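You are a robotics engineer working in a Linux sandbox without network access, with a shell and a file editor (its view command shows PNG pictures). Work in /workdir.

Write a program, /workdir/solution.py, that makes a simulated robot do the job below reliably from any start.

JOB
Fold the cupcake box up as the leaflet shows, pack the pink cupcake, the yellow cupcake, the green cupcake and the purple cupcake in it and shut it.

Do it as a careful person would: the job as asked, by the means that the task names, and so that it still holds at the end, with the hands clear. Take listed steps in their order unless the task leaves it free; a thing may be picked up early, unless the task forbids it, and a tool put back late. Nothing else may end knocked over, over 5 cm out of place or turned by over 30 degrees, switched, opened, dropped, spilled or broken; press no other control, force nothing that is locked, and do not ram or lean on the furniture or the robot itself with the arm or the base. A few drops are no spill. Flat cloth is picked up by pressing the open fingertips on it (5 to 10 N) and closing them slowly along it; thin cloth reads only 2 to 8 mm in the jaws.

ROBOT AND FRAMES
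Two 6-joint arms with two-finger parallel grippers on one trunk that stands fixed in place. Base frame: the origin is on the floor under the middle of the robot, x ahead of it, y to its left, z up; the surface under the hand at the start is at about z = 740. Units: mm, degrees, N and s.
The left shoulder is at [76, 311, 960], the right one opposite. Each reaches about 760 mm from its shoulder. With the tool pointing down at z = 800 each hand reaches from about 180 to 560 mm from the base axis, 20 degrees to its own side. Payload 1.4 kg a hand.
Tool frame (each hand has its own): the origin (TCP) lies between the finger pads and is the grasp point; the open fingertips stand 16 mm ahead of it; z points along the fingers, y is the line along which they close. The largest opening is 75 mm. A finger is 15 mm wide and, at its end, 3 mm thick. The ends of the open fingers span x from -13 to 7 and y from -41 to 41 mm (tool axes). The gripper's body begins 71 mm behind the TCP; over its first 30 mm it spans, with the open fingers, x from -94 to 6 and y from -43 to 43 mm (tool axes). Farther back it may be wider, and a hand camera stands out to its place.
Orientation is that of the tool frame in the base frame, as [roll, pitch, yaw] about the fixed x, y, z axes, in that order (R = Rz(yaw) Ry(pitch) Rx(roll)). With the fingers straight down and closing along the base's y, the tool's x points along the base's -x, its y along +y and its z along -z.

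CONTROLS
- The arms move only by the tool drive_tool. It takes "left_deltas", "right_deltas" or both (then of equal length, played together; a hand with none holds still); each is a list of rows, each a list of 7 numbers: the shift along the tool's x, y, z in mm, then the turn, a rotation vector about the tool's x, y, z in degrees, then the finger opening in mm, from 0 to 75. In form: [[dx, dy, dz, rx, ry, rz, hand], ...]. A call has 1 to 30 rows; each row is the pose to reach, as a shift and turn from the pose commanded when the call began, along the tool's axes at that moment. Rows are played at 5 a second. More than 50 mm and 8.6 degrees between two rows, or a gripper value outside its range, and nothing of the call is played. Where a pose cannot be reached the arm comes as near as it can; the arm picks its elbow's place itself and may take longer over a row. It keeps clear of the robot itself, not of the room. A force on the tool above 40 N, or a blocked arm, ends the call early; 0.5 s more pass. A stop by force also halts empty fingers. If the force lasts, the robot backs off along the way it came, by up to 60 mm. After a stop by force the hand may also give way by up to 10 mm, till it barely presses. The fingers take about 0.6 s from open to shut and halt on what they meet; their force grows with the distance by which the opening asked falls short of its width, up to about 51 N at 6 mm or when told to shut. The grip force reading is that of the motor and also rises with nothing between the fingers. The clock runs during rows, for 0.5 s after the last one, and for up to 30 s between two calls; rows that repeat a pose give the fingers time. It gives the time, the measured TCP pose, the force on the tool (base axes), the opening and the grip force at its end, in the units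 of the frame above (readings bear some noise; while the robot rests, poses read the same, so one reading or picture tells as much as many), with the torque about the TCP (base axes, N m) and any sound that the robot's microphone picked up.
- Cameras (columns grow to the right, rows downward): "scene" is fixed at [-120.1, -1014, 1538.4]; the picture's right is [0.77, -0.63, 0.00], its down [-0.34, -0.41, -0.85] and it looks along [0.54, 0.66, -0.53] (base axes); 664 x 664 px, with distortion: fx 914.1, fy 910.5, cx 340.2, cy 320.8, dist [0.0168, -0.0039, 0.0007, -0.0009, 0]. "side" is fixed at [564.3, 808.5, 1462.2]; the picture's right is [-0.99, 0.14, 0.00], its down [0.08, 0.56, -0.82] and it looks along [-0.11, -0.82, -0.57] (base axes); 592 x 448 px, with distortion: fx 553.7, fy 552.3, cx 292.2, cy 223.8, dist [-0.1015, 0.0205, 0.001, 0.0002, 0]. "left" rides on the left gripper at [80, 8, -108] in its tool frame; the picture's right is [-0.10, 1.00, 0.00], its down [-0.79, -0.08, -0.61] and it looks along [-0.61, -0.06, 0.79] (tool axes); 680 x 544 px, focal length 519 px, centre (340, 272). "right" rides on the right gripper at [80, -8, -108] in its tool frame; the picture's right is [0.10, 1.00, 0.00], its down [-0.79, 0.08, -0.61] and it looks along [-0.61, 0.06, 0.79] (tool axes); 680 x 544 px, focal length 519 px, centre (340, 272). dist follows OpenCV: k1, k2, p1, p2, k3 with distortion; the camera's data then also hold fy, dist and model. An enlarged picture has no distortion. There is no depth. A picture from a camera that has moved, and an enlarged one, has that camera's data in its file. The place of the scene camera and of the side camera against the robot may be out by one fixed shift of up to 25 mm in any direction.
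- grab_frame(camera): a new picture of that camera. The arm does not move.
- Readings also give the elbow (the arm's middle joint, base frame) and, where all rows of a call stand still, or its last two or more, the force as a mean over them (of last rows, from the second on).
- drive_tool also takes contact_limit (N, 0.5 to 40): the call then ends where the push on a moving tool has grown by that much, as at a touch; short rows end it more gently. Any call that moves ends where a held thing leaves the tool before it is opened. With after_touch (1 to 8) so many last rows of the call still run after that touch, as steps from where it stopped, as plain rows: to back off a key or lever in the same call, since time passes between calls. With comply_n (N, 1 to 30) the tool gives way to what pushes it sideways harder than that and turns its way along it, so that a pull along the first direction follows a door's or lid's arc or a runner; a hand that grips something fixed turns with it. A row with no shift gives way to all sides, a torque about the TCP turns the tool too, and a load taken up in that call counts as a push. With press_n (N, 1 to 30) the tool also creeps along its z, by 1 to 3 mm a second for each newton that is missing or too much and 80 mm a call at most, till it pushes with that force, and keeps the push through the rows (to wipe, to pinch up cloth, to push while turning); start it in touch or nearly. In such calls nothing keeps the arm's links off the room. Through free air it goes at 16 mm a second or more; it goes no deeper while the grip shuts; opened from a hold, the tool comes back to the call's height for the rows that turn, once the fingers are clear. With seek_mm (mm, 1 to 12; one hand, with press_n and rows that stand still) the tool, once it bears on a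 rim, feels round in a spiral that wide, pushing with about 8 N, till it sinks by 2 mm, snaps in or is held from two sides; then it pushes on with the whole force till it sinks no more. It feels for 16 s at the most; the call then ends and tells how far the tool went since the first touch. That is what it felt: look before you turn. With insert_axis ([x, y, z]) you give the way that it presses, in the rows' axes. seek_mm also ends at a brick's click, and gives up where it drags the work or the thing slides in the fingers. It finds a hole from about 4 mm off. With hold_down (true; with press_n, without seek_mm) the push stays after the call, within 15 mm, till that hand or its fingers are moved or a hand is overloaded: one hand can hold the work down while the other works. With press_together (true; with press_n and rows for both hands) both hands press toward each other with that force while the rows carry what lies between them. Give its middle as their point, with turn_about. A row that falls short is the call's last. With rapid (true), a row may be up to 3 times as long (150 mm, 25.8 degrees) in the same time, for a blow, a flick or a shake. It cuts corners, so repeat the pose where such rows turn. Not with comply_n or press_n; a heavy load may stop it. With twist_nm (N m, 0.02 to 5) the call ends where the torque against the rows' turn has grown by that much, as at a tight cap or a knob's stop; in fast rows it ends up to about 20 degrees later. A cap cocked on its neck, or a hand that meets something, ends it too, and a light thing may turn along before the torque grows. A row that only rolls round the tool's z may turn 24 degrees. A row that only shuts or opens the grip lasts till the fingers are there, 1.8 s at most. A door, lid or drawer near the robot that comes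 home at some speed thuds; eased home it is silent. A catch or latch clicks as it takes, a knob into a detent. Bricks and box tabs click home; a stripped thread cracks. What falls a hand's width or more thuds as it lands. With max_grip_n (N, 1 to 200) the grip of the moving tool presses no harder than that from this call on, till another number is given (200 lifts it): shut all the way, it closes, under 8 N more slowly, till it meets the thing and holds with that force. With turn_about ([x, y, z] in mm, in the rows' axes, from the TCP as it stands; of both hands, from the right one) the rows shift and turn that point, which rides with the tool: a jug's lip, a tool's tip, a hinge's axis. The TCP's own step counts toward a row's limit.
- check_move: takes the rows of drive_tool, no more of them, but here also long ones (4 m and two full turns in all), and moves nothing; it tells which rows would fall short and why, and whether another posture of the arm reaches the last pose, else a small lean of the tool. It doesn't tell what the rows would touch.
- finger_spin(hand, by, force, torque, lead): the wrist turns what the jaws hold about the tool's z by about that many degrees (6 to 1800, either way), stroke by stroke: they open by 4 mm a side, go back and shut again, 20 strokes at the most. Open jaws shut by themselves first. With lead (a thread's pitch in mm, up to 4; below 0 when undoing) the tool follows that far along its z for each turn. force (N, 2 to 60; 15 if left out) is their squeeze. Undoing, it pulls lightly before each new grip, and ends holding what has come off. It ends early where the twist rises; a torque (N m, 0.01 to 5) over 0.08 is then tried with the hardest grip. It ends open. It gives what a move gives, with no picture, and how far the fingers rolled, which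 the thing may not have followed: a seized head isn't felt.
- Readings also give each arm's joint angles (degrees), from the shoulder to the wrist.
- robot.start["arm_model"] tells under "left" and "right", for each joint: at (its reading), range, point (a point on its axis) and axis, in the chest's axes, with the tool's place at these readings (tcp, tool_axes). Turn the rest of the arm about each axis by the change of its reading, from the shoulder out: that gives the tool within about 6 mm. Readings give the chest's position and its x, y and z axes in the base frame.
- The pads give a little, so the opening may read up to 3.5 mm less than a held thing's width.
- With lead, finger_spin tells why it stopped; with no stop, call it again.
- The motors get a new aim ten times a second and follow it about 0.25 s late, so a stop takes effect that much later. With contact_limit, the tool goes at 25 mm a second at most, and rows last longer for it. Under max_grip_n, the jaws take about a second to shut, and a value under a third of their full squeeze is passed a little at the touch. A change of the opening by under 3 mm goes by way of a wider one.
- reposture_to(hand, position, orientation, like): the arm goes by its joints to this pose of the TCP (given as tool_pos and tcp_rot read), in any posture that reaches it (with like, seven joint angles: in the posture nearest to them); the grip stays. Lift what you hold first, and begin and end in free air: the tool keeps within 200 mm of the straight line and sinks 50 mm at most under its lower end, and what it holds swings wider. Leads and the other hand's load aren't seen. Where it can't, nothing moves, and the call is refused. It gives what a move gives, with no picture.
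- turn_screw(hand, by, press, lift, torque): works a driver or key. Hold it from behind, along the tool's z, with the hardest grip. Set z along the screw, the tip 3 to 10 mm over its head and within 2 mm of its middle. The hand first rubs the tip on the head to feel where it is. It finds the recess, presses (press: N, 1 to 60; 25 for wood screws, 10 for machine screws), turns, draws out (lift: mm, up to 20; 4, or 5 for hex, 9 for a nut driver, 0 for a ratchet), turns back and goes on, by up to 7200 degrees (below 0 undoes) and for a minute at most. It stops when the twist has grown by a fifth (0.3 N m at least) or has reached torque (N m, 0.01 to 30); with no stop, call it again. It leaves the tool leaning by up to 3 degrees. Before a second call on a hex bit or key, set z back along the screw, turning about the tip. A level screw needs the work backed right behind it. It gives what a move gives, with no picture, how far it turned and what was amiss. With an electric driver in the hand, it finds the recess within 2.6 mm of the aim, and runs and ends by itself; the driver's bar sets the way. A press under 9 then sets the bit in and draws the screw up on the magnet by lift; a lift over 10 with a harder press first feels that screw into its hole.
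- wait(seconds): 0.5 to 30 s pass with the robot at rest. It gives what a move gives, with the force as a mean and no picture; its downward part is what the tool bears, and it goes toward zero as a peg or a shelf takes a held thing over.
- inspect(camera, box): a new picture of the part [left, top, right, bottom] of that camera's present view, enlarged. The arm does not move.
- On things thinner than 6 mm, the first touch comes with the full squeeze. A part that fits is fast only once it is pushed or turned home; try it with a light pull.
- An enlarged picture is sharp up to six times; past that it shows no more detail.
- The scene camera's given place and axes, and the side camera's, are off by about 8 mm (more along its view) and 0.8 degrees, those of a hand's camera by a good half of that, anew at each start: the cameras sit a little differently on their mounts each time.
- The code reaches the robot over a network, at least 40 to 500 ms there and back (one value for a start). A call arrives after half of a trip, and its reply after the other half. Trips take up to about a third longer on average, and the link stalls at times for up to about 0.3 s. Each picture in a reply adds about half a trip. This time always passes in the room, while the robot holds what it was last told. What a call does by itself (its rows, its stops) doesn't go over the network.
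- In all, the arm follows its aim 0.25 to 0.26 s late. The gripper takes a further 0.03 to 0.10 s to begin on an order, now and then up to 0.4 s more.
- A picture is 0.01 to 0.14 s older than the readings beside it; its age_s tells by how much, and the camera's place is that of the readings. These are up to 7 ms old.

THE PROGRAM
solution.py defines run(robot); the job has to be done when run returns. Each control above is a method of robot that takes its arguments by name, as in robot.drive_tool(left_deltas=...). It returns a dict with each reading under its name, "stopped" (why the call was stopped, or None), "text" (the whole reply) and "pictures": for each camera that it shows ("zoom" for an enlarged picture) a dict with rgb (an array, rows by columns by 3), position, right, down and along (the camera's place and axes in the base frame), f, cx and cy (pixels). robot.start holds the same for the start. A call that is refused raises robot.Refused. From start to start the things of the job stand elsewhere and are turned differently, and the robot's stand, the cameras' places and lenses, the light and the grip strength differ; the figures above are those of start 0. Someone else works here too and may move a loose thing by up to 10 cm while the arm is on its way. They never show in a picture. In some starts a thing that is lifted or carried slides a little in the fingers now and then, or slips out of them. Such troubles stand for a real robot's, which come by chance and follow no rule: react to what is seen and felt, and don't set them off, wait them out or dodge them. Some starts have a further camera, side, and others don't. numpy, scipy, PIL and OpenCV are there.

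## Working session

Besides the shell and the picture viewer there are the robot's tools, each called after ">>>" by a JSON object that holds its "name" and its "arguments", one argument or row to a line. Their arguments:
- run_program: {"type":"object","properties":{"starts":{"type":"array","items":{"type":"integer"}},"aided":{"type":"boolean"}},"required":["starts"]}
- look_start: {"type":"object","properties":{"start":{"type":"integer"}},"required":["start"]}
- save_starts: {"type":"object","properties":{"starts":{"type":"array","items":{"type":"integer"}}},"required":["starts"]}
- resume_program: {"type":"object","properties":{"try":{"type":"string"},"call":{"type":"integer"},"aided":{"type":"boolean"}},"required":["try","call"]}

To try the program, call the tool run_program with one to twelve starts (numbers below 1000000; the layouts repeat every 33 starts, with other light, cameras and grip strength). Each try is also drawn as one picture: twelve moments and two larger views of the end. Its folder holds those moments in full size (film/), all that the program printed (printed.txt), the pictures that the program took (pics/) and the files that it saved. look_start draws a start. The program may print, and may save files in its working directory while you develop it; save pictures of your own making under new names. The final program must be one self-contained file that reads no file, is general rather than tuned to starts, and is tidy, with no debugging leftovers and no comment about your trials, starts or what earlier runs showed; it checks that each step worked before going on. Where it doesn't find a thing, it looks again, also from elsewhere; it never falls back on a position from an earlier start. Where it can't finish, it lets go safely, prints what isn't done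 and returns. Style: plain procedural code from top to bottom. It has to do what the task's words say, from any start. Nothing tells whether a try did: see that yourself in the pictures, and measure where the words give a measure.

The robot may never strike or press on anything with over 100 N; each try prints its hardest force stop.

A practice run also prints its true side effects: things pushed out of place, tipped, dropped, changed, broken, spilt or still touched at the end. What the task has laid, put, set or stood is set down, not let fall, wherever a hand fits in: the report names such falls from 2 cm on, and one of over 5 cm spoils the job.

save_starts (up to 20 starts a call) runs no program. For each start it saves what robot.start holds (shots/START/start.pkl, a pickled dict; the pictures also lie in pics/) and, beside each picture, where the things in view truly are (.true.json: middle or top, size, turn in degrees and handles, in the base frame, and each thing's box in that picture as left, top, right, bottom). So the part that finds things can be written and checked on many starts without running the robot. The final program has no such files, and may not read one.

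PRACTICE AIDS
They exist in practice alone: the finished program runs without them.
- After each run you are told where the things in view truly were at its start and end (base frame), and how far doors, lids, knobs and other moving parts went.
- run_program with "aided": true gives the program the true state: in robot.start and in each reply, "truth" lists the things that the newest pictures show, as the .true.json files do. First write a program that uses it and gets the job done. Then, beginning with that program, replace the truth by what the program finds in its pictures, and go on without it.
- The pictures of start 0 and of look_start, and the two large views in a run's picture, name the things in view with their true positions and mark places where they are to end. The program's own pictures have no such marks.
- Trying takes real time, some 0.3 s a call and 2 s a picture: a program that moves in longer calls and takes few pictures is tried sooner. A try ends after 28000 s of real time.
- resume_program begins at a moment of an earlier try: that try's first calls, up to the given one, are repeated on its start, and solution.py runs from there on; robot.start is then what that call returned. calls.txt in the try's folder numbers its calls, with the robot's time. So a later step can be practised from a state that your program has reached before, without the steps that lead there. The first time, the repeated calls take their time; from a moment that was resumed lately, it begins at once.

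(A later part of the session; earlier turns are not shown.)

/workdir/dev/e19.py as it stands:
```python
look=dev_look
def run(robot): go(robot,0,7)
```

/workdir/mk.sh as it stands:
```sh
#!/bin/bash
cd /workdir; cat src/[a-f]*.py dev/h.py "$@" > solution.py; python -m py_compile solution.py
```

```bash
cd /workdir; cat src/f_job.py; cat dev/h.py
```

```text
# ---------------------------------------------------------------- the first look round

def calibration_poses(hand, place, count=6):
    """Poses, far apart in the joints, from which a hand's camera sees much of the blank's outline."""
    B = place_pose(place)
    outline = apply(B, np.vstack([points for name, (points, _) in EDGES.items() if name not in ("base", "back", "lid")]))[::5]
    poses = np.vstack([viewpoints(hand, apply(B, [0, y, 0]), d) for y in (-120, 0, 120, 240) for d in (300, 380, 480)])
    tips, balls = tip_of(poses), arm_balls(hand, joints_at(hand, poses))
    poses = poses[(tips[:, 2] > TABLE_Z + 110) & (tips[:, 1] * SIDE[hand] > -160) & (tips[:, 0] > 225) & (room_around(balls).min(-1) > 30.0)]
    C = poses @ ARM[hand]["mount"]
    local = np.einsum("nji,nkj->nki", C[:, :3, :3], outline[None] - C[:, None, :3, 3])
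    u, v = (np.abs(local[..., 0]) / np.maximum(local[..., 2], 1.0), local[..., 1] / np.maximum(local[..., 2], 1.0))
    shown = (u < 0.61) & (v > -0.49) & (v < 0.24) & ~((v > -0.19) & (u > 0.22) & (u < 0.52 + v))
    merit = np.minimum(shown.mean(1), 0.6) - (tip_of(poses)[:, 2] - TABLE_Z) / 1000.0
    poses = poses[np.argsort(-merit)[:(merit > merit.max() - 0.2).sum()]]
    q, chosen = joint_angles(hand, poses), [0]
    while len(chosen) < count:
        chosen.append(int(np.linalg.norm((q[:, None] - q[chosen]) * [1, 1, 1, 1, 1, 0.5], axis=-1).min(1).argmax()))
    return poses[sorted(chosen, key=lambda i: q[i, 5])]


def sight_blank(view, place):
    """The camera's pose in the blank's frame, or None if the blank does not fit this view."""
    found = find_blank([view], place, 110.0, place[2] + np.arange(-10, 11, 2))[0]
    fitted = dict(view)
    return inverse(place_pose(found)) @ fitted["C"] if fit_camera(fitted, found) else None


def spot_blank(robot):
    """Finds the flat blank, from other places if the first views do not show it. Returns the views."""
    views = []
    for target in (BOX["place"][:2], (450, -300), (450, 200), (600, 0)):
        for hand in SIDE:
            park(robot, hand, np.array([*target, TABLE_Z], float))
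        views += [grab(robot, camera) for camera in CAMERAS]
        BOX["place"], fit = find_blank(views)
        log("blank", BOX["place"], "%.2f" % fit)
        if fit > 0.45:
            return views
    raise Trouble("the flat box is not to be seen")


def survey(robot):
    """Finds the blank, the table and the cupcakes, and uses the blank to learn how the arms and cameras truly stand."""
    BOX["place"], BOX["angles"] = WORK * [1, 1, 0], dict.fromkeys(CREASES, 0.0)
    first = [view_of(picture, camera) for camera, picture in CAMERAS.items() if camera not in ARM]
    for _ in range(3):
        views = spot_blank(robot)
        map_table(first + views, BOX["place"])
        sightings, tips = {}, {}
        for hand in SIDE:
            own = []
            for T in calibration_poses(hand, BOX["place"]):
                try:
                    travel(robot, hand, step(T, OPEN))
                except Trouble as trouble:
                    print("While looking round,", trouble)
                own.append(grab(robot, hand))
            park(robot, hand)
            ARM[hand]["fingers"], tips[hand] = find_fingers(own)
            views += own
            for view in views:
                if view["camera"] == hand and tips[hand] is not None:
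                    view["seen"] &= ~ARM[hand]["fingers"]
            sightings[hand] = [(view, C) for view in own for C in [sight_blank(view, BOX["place"])] if C is not None]
        log("sightings", [len(own) for own in sightings.values()])
        fixed = [view for view in views if view["camera"] not in ARM]
        again = [grab(robot, view["camera"]) for view in first]
        if way_length(find_blank(fixed)[0], find_blank(again)[0]) < 25.0 and min(map(len, sightings.values())) >= 3:
            break
    else:
        raise Trouble("the cameras could not be matched to the flat box")
    BOX["place"] = calibrate(sightings, tips, BOX["place"])
    for camera in {view["camera"] for view in first}:
        view = enlarge(robot, camera, surroundings(60.0))
        C = view and sight_blank(view, BOX["place"])
        log(camera, C is not None)
        if C is not None:
            FIXED[camera] = place_pose(BOX["place"]) @ C @ inverse(view["given"])
    views += first + again
    for view in views:
        view["C"] = true_camera(view["camera"], view["given"])
    map_table(views, BOX["place"])
    for colour in FROSTING:
        spot = find_cake(views, colour)
        if spot is None:
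            spot_cake(robot, colour)
        else:
            CAKES[colour] = spot
    map_table(views, BOX["place"])


# ---------------------------------------------------------------- the job

TILT = 55.0
UNDER_TRAY = [(x, y, 0) for x in (-70, 70) for y in (-90, 75)]
UPRIGHT = 87.0  # a side wall that leans out more holds its ears too high for the front wall to roll over them


def let_go(robot):
    """Opens each hand that is at work and draws it back along its fingers."""
    for hand in SIDE:
        if ARM[hand]["watches"] is None:
            T, opening = tool_pose(hand), min(OPEN, jaw_gap(hand) + 14.0)
            try:
                drive(robot, hand, [step(T, opening)], rest=3, max_grip_n=200)
                drive(robot, hand, [step(raised(hand, T @ shift(-UP * 60.0), 0.0), opening)], 0.3)
            except Trouble as trouble:
                print("While letting go,", trouble)


def persist(robot, tries, done, act, *arguments):
    """Acts, and looks at the result, till it is as it should be."""
    BOX["shunned"] = []
    for _ in range(tries):
        if done():
            return
        try:
            act(robot, *arguments)
        except Trouble as trouble:
            print("Trying again:", trouble); log("TROUBLE", trouble); say("state", "left", "right")
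            BOX["shunned"].append(BOX["goal"])
            doubt_all()
            let_go(robot)
        look(robot)
    if not done():
        raise Trouble("it did not work in %d tries" % tries)


def bring(robot, make, *arguments, resting=((-60, 0, 0), (60, 0, 0)), then=(), states=(), suits=()):
    """Moves the box to where a task, and if it can be those that follow it, are easy. Returns the task."""
    log("==", make.__name__, arguments, "t%.0f" % D.get("t", 0))
    for _ in range(4):
        task = make(*arguments); began = _time.time()
        needs = [off_the_robot(box_state(), *states)]
        way = best_place([*then, task], np.array(resting), [*needs, *suits])[1]
        if way is None and (then or suits):
            way = best_place([task], np.array(resting), needs)[1]
        log("   place", BOX["place"].round(), "->", way is not None and np.round(way).tolist(), "%.1fs" % (_time.time() - began))
        if way is None:
            raise Trouble("there is no room to work on the box")
        BOX["goal"] = way[-1] if way else BOX["place"]
        for goal in way:
            carry(robot, goal, 5.0)
        task = make(*arguments)
        if not way or best_way([stacked(motions) for motions in task], place_pose(BOX["place"]), SIDE)[0] > 2.0:
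            return task
    raise Trouble("the box does not go where it should")


def across(name, *distances):
    return [PANELS[name]["crease"] + PANELS[name]["out"] * distance for distance in distances]


def at_angle(angle, make, name, *arguments):
    """The task as it will be when this panel stands at the angle."""
    now, BOX["angles"][name] = BOX["angles"][name], angle
    task = make(name, *arguments)
    BOX["angles"][name] = now
    return task


def raise_flap(robot, name):
    """The next step in standing a flap up: its crease is broken, then it is folded up, then it is folded over."""
    angle, top = BOX["angles"][name], 95.0 if name == "flap" else 104.0
    missed, BOX["forked"] = BOX["forked"] == name and angle < 16.0, None
    if angle < 9.0 or missed:
        by_wall = bool(walls_to_hold())
        task = bring(robot, tilt_task if by_wall else lever_task, name, TILT, resting=across(name, 0, 30),
                     then=[at_angle(18.0, fold_task, name, top)], states=tipped(name, TILT))
        perform(robot, task, 2.0, 0.5 if by_wall else 0.25, early=by_wall)
        expect(name, 18.0)
    elif angle < 45.0:
        task, BOX["forked"] = bring(robot, fold_task, name, top, resting=across(name, -10, 10)), name
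        perform(robot, task, 0.0 if name == "flap" else 5.0, feel=angle < 25.0)
        expect(name, 44.0 if name == "flap" else 58.0)
    else:
        over = min(172.0, BOX["over"][name] + (92.0 - angle) / 0.5) if name in BOX["over"] else 155.0 if name in SIDES else 172.0
        task, BOX["over"][name] = bring(robot, squeeze_task, name, over, resting=across(name, -45, 0)), over
        perform(robot, task, 10.0, 0.3)
        expect(name, rest_after(over) + 4.0)


def turn_ear(robot, name):
    perform(robot, bring(robot, ear_task, name, 155.0), 10.0)
    expect(name, 92.0)


def roll_front(robot):
    """The next step in closing the front: its crease is broken, it is rolled over the ears, and its tabs are pressed home."""
    angles = BOX["angles"]
    if angles["front"] < 5.0:
        perform(robot, bring(robot, tilt_task, "front", 32.0, resting=across("front", 0, 30), states=tipped("front", 32.0)), 2.0, early=True)
        expect("front", 14.0)
    elif angles["front"] < 75.0:
        perform(robot, bring(robot, roll_task), 0.0, 0.3, feel=angles["front"] < 15.0)
        for name, angle in (("front", 90.0), ("rim", 75.0), ("inner", 105.0)):
            expect(name, angle)
    elif BOX.pop("unseated", False):
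        perform(robot, bring(robot, seat_task))
    else:
        perform(robot, bring(robot, rim_task, -76.0, 25.0), 1.0)
        BOX["latched"], BOX["unseated"] = BOX["clicks"] > 0, True
        for name in ("front", "rim", "inner"):
            expect(name, 90.0)
        if BOX["latched"]:
            BOX["held"] = {"front", "rim", "inner", "left front ear", "right front ear"}
            BOX["angles"].update(dict.fromkeys(BOX["held"], 90.0))


def ready_lid(robot):
    """The next step in easing the lid: the back wall's crease is broken, and then the lid's."""
    if BOX["angles"]["back"] < 8.0:
        perform(robot, bring(robot, raise_task, 50.0, states=[box_state(back=25.0), box_state(back=50.0)]), 2.0)
        expect("back", 15.0)
    else:
        perform(robot, bring(robot, bend_task, states=[box_state(back=angle) for angle in (25.0, 40.0, 55.0)]), 3.0, 0.3)
        expect("back", 41.0)
        expect("lid", 10.0)


def pack(robot, colour):
    B = place_pose(BOX["place"])
    slots = [apply(B, slot) for slot in SLOTS]
    others = [spot for other, spot in CAKES.items() if other != colour]
    goal = next(slot for slot in slots if min(np.linalg.norm((slot - spot)[:2]) for spot in others) > 44.0)
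    transfer(robot, colour, goal)


def close_lid(robot):
    if BOX["angles"]["lid"] < 80.0:
        BOX["pressed"] = False
        shut_lid(robot, bring(robot, shut_task, resting=UNDER_TRAY))
        for name, angle in (("back", 88.0), ("lid", 92.0), ("flap", 86.0)):
            expect(name, angle)
    else:
        perform(robot, bring(robot, rim_task, -71.0, 8.0), 1.0)
        BOX["pressed"] = True


def move_aside(robot, colour):
    spot = spot_aside(colour); log("aside", colour, CAKES[colour], spot)
    if spot is not None:
        transfer(robot, colour, spot)
    BOX["aside"].add(colour)


def make_room(robot):
    for colour in sorted(CAKES, key=lambda colour: -CAKES[colour][1]):
        persist(robot, 4, lambda: colour in BOX["aside"], move_aside, colour)


def leaning_sides():
    """The side walls that are not yet upright; one that has been may sag a little."""
    BOX["upright"] |= {name for name in SIDES if BOX["angles"][name] >= UPRIGHT}
    return [name for name in SIDES if name not in BOX["upright"] or BOX["angles"][name] < UPRIGHT - 4.0]


def raise_side(robot):
    """The next step in standing the side walls up: one is raised far enough to lift the box by, then the other is done."""
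    low, high = sorted(SIDES, key=BOX["angles"].get)
    if BOX["angles"][high] < 9.0:
        name = max(SIDES, key=lambda name: best_place([lever_task(name, TILT)], np.array(across(name, 0, 30)), [off_the_robot(*tipped(name, TILT))])[0])
    elif BOX["angles"][low] < 45.0:
        name = high if BOX["angles"][high] < 45.0 else low
    else:
        name = min(leaning_sides(), key=lambda name: cost_of(squeeze_task(name, 155.0)))
    raise_flap(robot, name)


def fold_sides(robot):
    persist(robot, 22, lambda: not leaning_sides(), raise_side)


def fold_ears(robot):
    ears = list(EARS)
    while ears:
        ears.sort(key=lambda name: cost_of(ear_task(name, 155.0)))
        name = ears.pop(0)
        persist(robot, 6, lambda: BOX["angles"][name] >= 85.0, turn_ear, name)


def fold_front(robot):
    persist(robot, 8, lambda: BOX.get("latched"), roll_front)


def work_on_lid(robot):
    """The next step in readying the lid. The wings are folded over last, so that nothing bends them back again."""
    angles = BOX["angles"]
    flat, leaning = ([name for name in WINGS if angles[name] < least] for least in (45.0, 92.5 if angles["back"] < 8.0 else 89.5))
    ears = [name for name in EARS if "back" in name and angles[name] < 82.0 and angles["back"] < 8.0]
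    if flat:
        raise_flap(robot, min(flat, key=lambda name: (angles[name] < 9.0, cost_of(tilt_task(name, TILT)))))
    elif angles["flap"] < 35.0:
        raise_flap(robot, "flap")
    elif ears:
        turn_ear(robot, ears[0])
    elif leaning:
        raise_flap(robot, min(leaning, key=lambda name: cost_of(squeeze_task(name, 172.0))))
    else:
        ready_lid(robot)


def fold_lid(robot):
    persist(robot, 24, lambda: BOX["angles"]["back"] > 28.0 and min(map(BOX["angles"].get, WINGS)) >= 89.5, work_on_lid)


def ready_tray(robot):
    bring(robot, shut_task, resting=UNDER_TRAY, suits=[suits_packing])
    BOX["ready"] = True


def pack_cakes(robot):
    persist(robot, 4, lambda: BOX.get("ready"), ready_tray)
    for colour in sorted(CAKES, key=lambda colour: np.linalg.norm(CAKES[colour][:2] - BOX["place"][:2])):
        persist(robot, 4, lambda: packed(colour), pack, colour)


def shut_box(robot):
    CAKES.clear()
    persist(robot, 5, lambda: BOX.get("pressed") and BOX["angles"]["lid"] > 80.0, close_lid)
    if BOX["angles"]["flap"] < 70.0:
        raise Trouble("the lid's flap is not tucked in")


STAGES = [("find the box and the cupcakes", survey), ("make room", make_room), ("fold the sides up", fold_sides),
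          ("turn the ears in", fold_ears), ("roll the front wall", fold_front), ("fold the lid's wings and flap", fold_lid),
          ("pack the cupcakes", pack_cakes), ("shut the box", shut_box)]

# ================= dev harness
import pickle, json, os, time as _time, traceback
np.set_printoptions(precision=1, suppress=True, linewidth=220)
LOG=open('log.txt','w')
def log(*a): print(*a,file=LOG,flush=True)
TH={}; D={'calls':0,'n':0,'real':{}}; PICS=[]
def _upd(r):
    for t in r.get('truth',[]) or []: TH[t['name'].replace('cupcake box ','')]=t
NAMES={'front wall':'front','wall top':'rim','inner wall':'inner','back wall':'back','lid':'lid','lid flap':'flap','right lid wing':'right wing','left lid wing':'left wing'}
SHORT={'front':'F','rim':'T','inner':'I','back':'B','lid':'L','flap':'P'}
def short(k): return SHORT.get(k) or ''.join(w[0] for w in k.split())
def true_angles(): return {NAMES.get(k,k):t['now'] for k,t in TH.items() if 'now' in t}
def true_place(): b=TH['cupcake box']; return np.array([*b['centre'][:2],b['yaw']])
def tstr():
    if 'cupcake box' not in TH: return ''
    b=TH['cupcake box']; a=true_angles(); old=D.get('old',{}); s=''
    key=(*b['centre'],b['yaw'],b['tilt'])
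    if key!=old.get('box'): s+='box(%d,%d,%d,%d t%d) '%key
    for k,v in a.items():
        if abs(v-old.get(k,0))>1.5: s+='%s=%.0f '%(short(k),v); old[k]=v
    for c in FROSTING:
        t=TH.get(c+' cupcake')
        if t and (np.abs(np.subtract(t['centre'],old.get(c,0))).max()>3 or abs(t['tilt']-old.get(c+'t',0))>8): old[c]=t['centre']; old[c+'t']=t['tilt']; s+='%s(%d,%d,%d t%d) '%(c[:2],*t['centre'],t['tilt'])
    old['box']=key; D['old']=old
    return s
class Proxy:
    def __init__(s,r): s.r=r; s.start=r.start; s.Refused=r.Refused; _upd(r.start)
    def __getattr__(s,n):
        f=getattr(s.r,n)
        def g(**k):
            t0=_time.time(); r=f(**k); D['calls']+=1; _upd(r); D['t']=r.get('time',D.get('t',0)); e=D['real'].setdefault(n,[0,0]); e[0]+=1; e[1]+=_time.time()-t0
            if n in('grab_frame','inspect'):
                p=r['pictures'][k['camera'] if n=='grab_frame' else 'zoom']
                PICS.append((k['camera'],{**p,'rgb':cv2.imencode('.jpg',np.ascontiguousarray(p['rgb'][...,::-1]),[1,96])[1]},{h:{a:b for a,b in ARM[h]['reading'].items() if a not in('pictures','truth','text','arm_model')} for h in ARM}))
            if n in('drive_tool','wait'):
                odd=[l for l in r['text'].split('\n') if not l.startswith(('left_','right_','time','chest','stops so far')) and 'joints allow' not in l]
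                if odd: log('   ODD',str(odd)[:200])
            return r
        return g
def nowB(): return BOX.get('W',np.eye(4)) @ place_pose(true_place())
def say(tag,*hands):
    out=[tag,'t%.0f'%D.get('t',0)]; Bi=inverse(nowB()) if 'cupcake box' in TH else np.eye(4)
    for h in hands:
        r=ARM[h]['reading']; out+=[h[0],apply(Bi,tip_of(tool_pose(h))).round(),'e',(Bi[:3,:3]@(tip_of(tool_pose(h))-tip_of(ARM[h]['step'][0]))).round(),'F',(-Bi[:3,:3]@r[h+'_wrist_force']).round(),'w%.0f'%r[h+'_opening']]
    log(*out,tstr())
GLOBALS=('ARM','CAMERAS','CAST','FIXED','BOX','MAP','CAKES','TH','D')
def slim():
    for a in ARM.values(): a['reading']={k:v for k,v in a['reading'].items() if k not in('pictures','truth')}
def mark(name):
    slim(); pickle.dump({g:globals()[g] for g in GLOBALS},open('ck_%s.pkl'%name,'wb')); log('MARK',name,'call',D['calls'],'t%.0f'%D['t'],{k:(v[0],int(v[1])) for k,v in D['real'].items()},'cpu %.0f'%_time.process_time())
def restore(run,name):
    for g,v in pickle.load(open('/workdir/runs/%s/ck_%s.pkl'%(run,name),'rb')).items(): globals()[g].update(v)
def dump(tag,**extra):
    slim(); D['n']+=1
    pickle.dump({'pics':list(PICS),'ARM':{h:{**a,'fingers':None if a['fingers'] is None else np.packbits(a['fingers'])} for h,a in ARM.items()},'CAST':CAST,'FIXED':FIXED,'BOX':BOX,'CAKES':CAKES,'TH':TH,'D':D,**extra},open('%s%03d.pkl'%(tag,D['n']),'wb')); PICS.clear()
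def truth_look(robot):
    if PICS: dump('other')
    box_views(robot); dump('look',before=D.get('before'))
    if TH['cupcake box']['centre'][2]<700 or D['t']-D.get('t0',0)>D.get('limit',1300): raise RuntimeError('cut off')
    take_truth(); say('look n%d c%d'%(D['n'],D['calls']))
real_look=look
def dev_look(robot):
    if PICS: dump('other')
    pre={'place':BOX['place'].copy(),'angles':dict(BOX['angles']),'worked':dict(BOX['worked'])}
    try: real_look(robot)
    finally: dump('look',pre=pre)
    err=''
    if 'cupcake box' in TH:
        B=nowB(); e=BOX['place']-[B[0,3],B[1,3],bearing(B[:3,0])]; e[2]=wrap(e[2]); ta=true_angles()
        err='E%s '%e.round()*bool(np.abs(e*[1,1,3]).max()>5)+''.join('%s~%.0f(%.0f) '%(short(k),BOX['angles'][k],ta[k]) for k in CREASES if k in ta and k not in BOX['held'] and abs(BOX['angles'][k]-ta[k])>3.5)
        if TH['cupcake box']['centre'][2]<700: raise RuntimeError('cut off')
    if D['t']-D.get('t0',0)>D.get('limit',1700): raise RuntimeError('cut off')
    say('look n%d c%d %s'%(D['n'],D['calls'],err))
def take_truth():
    B=nowB(); BOX['place']=np.array([B[0,3],B[1,3],bearing(B[:3,0])]); BOX['angles'].update(true_angles()); D['before']=(BOX['place'].copy(),dict(BOX['angles']))
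def at_look(robot,run,n):
    restore(run,'0'); d=pickle.load(open('/workdir/runs/%s/look%03d.pkl'%(run,n),'rb'))
    for a in d['ARM'].values():
        if a['fingers'] is not None: a['fingers']=np.unpackbits(a['fingers']).reshape(544,680)>0
    for g in GLOBALS: globals()[g].update(d.get(g,{}))
    CAKES.clear(); CAKES.update(d['CAKES'])
    BOX['worked']={}; [a.setdefault('adrift',False) for a in ARM.values()]; D['t0']=D['t']; robot=Proxy(robot); _upd(robot.start); return robot
def zoom(robot,name,point,r=45,cams=('scene','side')):
    for c in cams:
        v=grab(robot,c) if c in ARM else enlarge(robot,c,point+r*np.vstack([np.eye(3),-np.eye(3)]))
        if v is not None: cv2.imwrite('z_%s_%s.jpg'%(name,c),np.clip(v['rgb'][...,::-1],0,255))
def go(robot,first=0,last=99,run=None,name=None):
    robot=Proxy(robot)
    if run: restore(run,name or str(first-1)); _upd(robot.start)
    else: start_arms(robot)
    try:
        for i,(what,f) in list(enumerate(STAGES))[first:last+1]:
            D['t0']=D.get('t',0); f(robot)
            if i==0:
                dump('survey')
                if TH:
                    BOX['W']=place_pose(BOX['place'])@inverse(place_pose(true_place())); log('place',BOX['place'],'true',true_place(),{c[:2]:(CAKES[c]-apply(BOX['W'],TH[c+' cupcake']['centre']))[:2].round().tolist() for c in CAKES if c+' cupcake' in TH})
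                for h in SIDE: log(h,ARM[h]['offsets'],ARM[h]['base'][:3,3])
            mark(str(i))
    except Trouble as e: log('FAILED',what,e); say('end','left','right'); mark('end')
    except Exception: log(traceback.format_exc())
```

```bash
cd /workdir; ./mk.sh dev/e19.py
```

```text
(no output)
```

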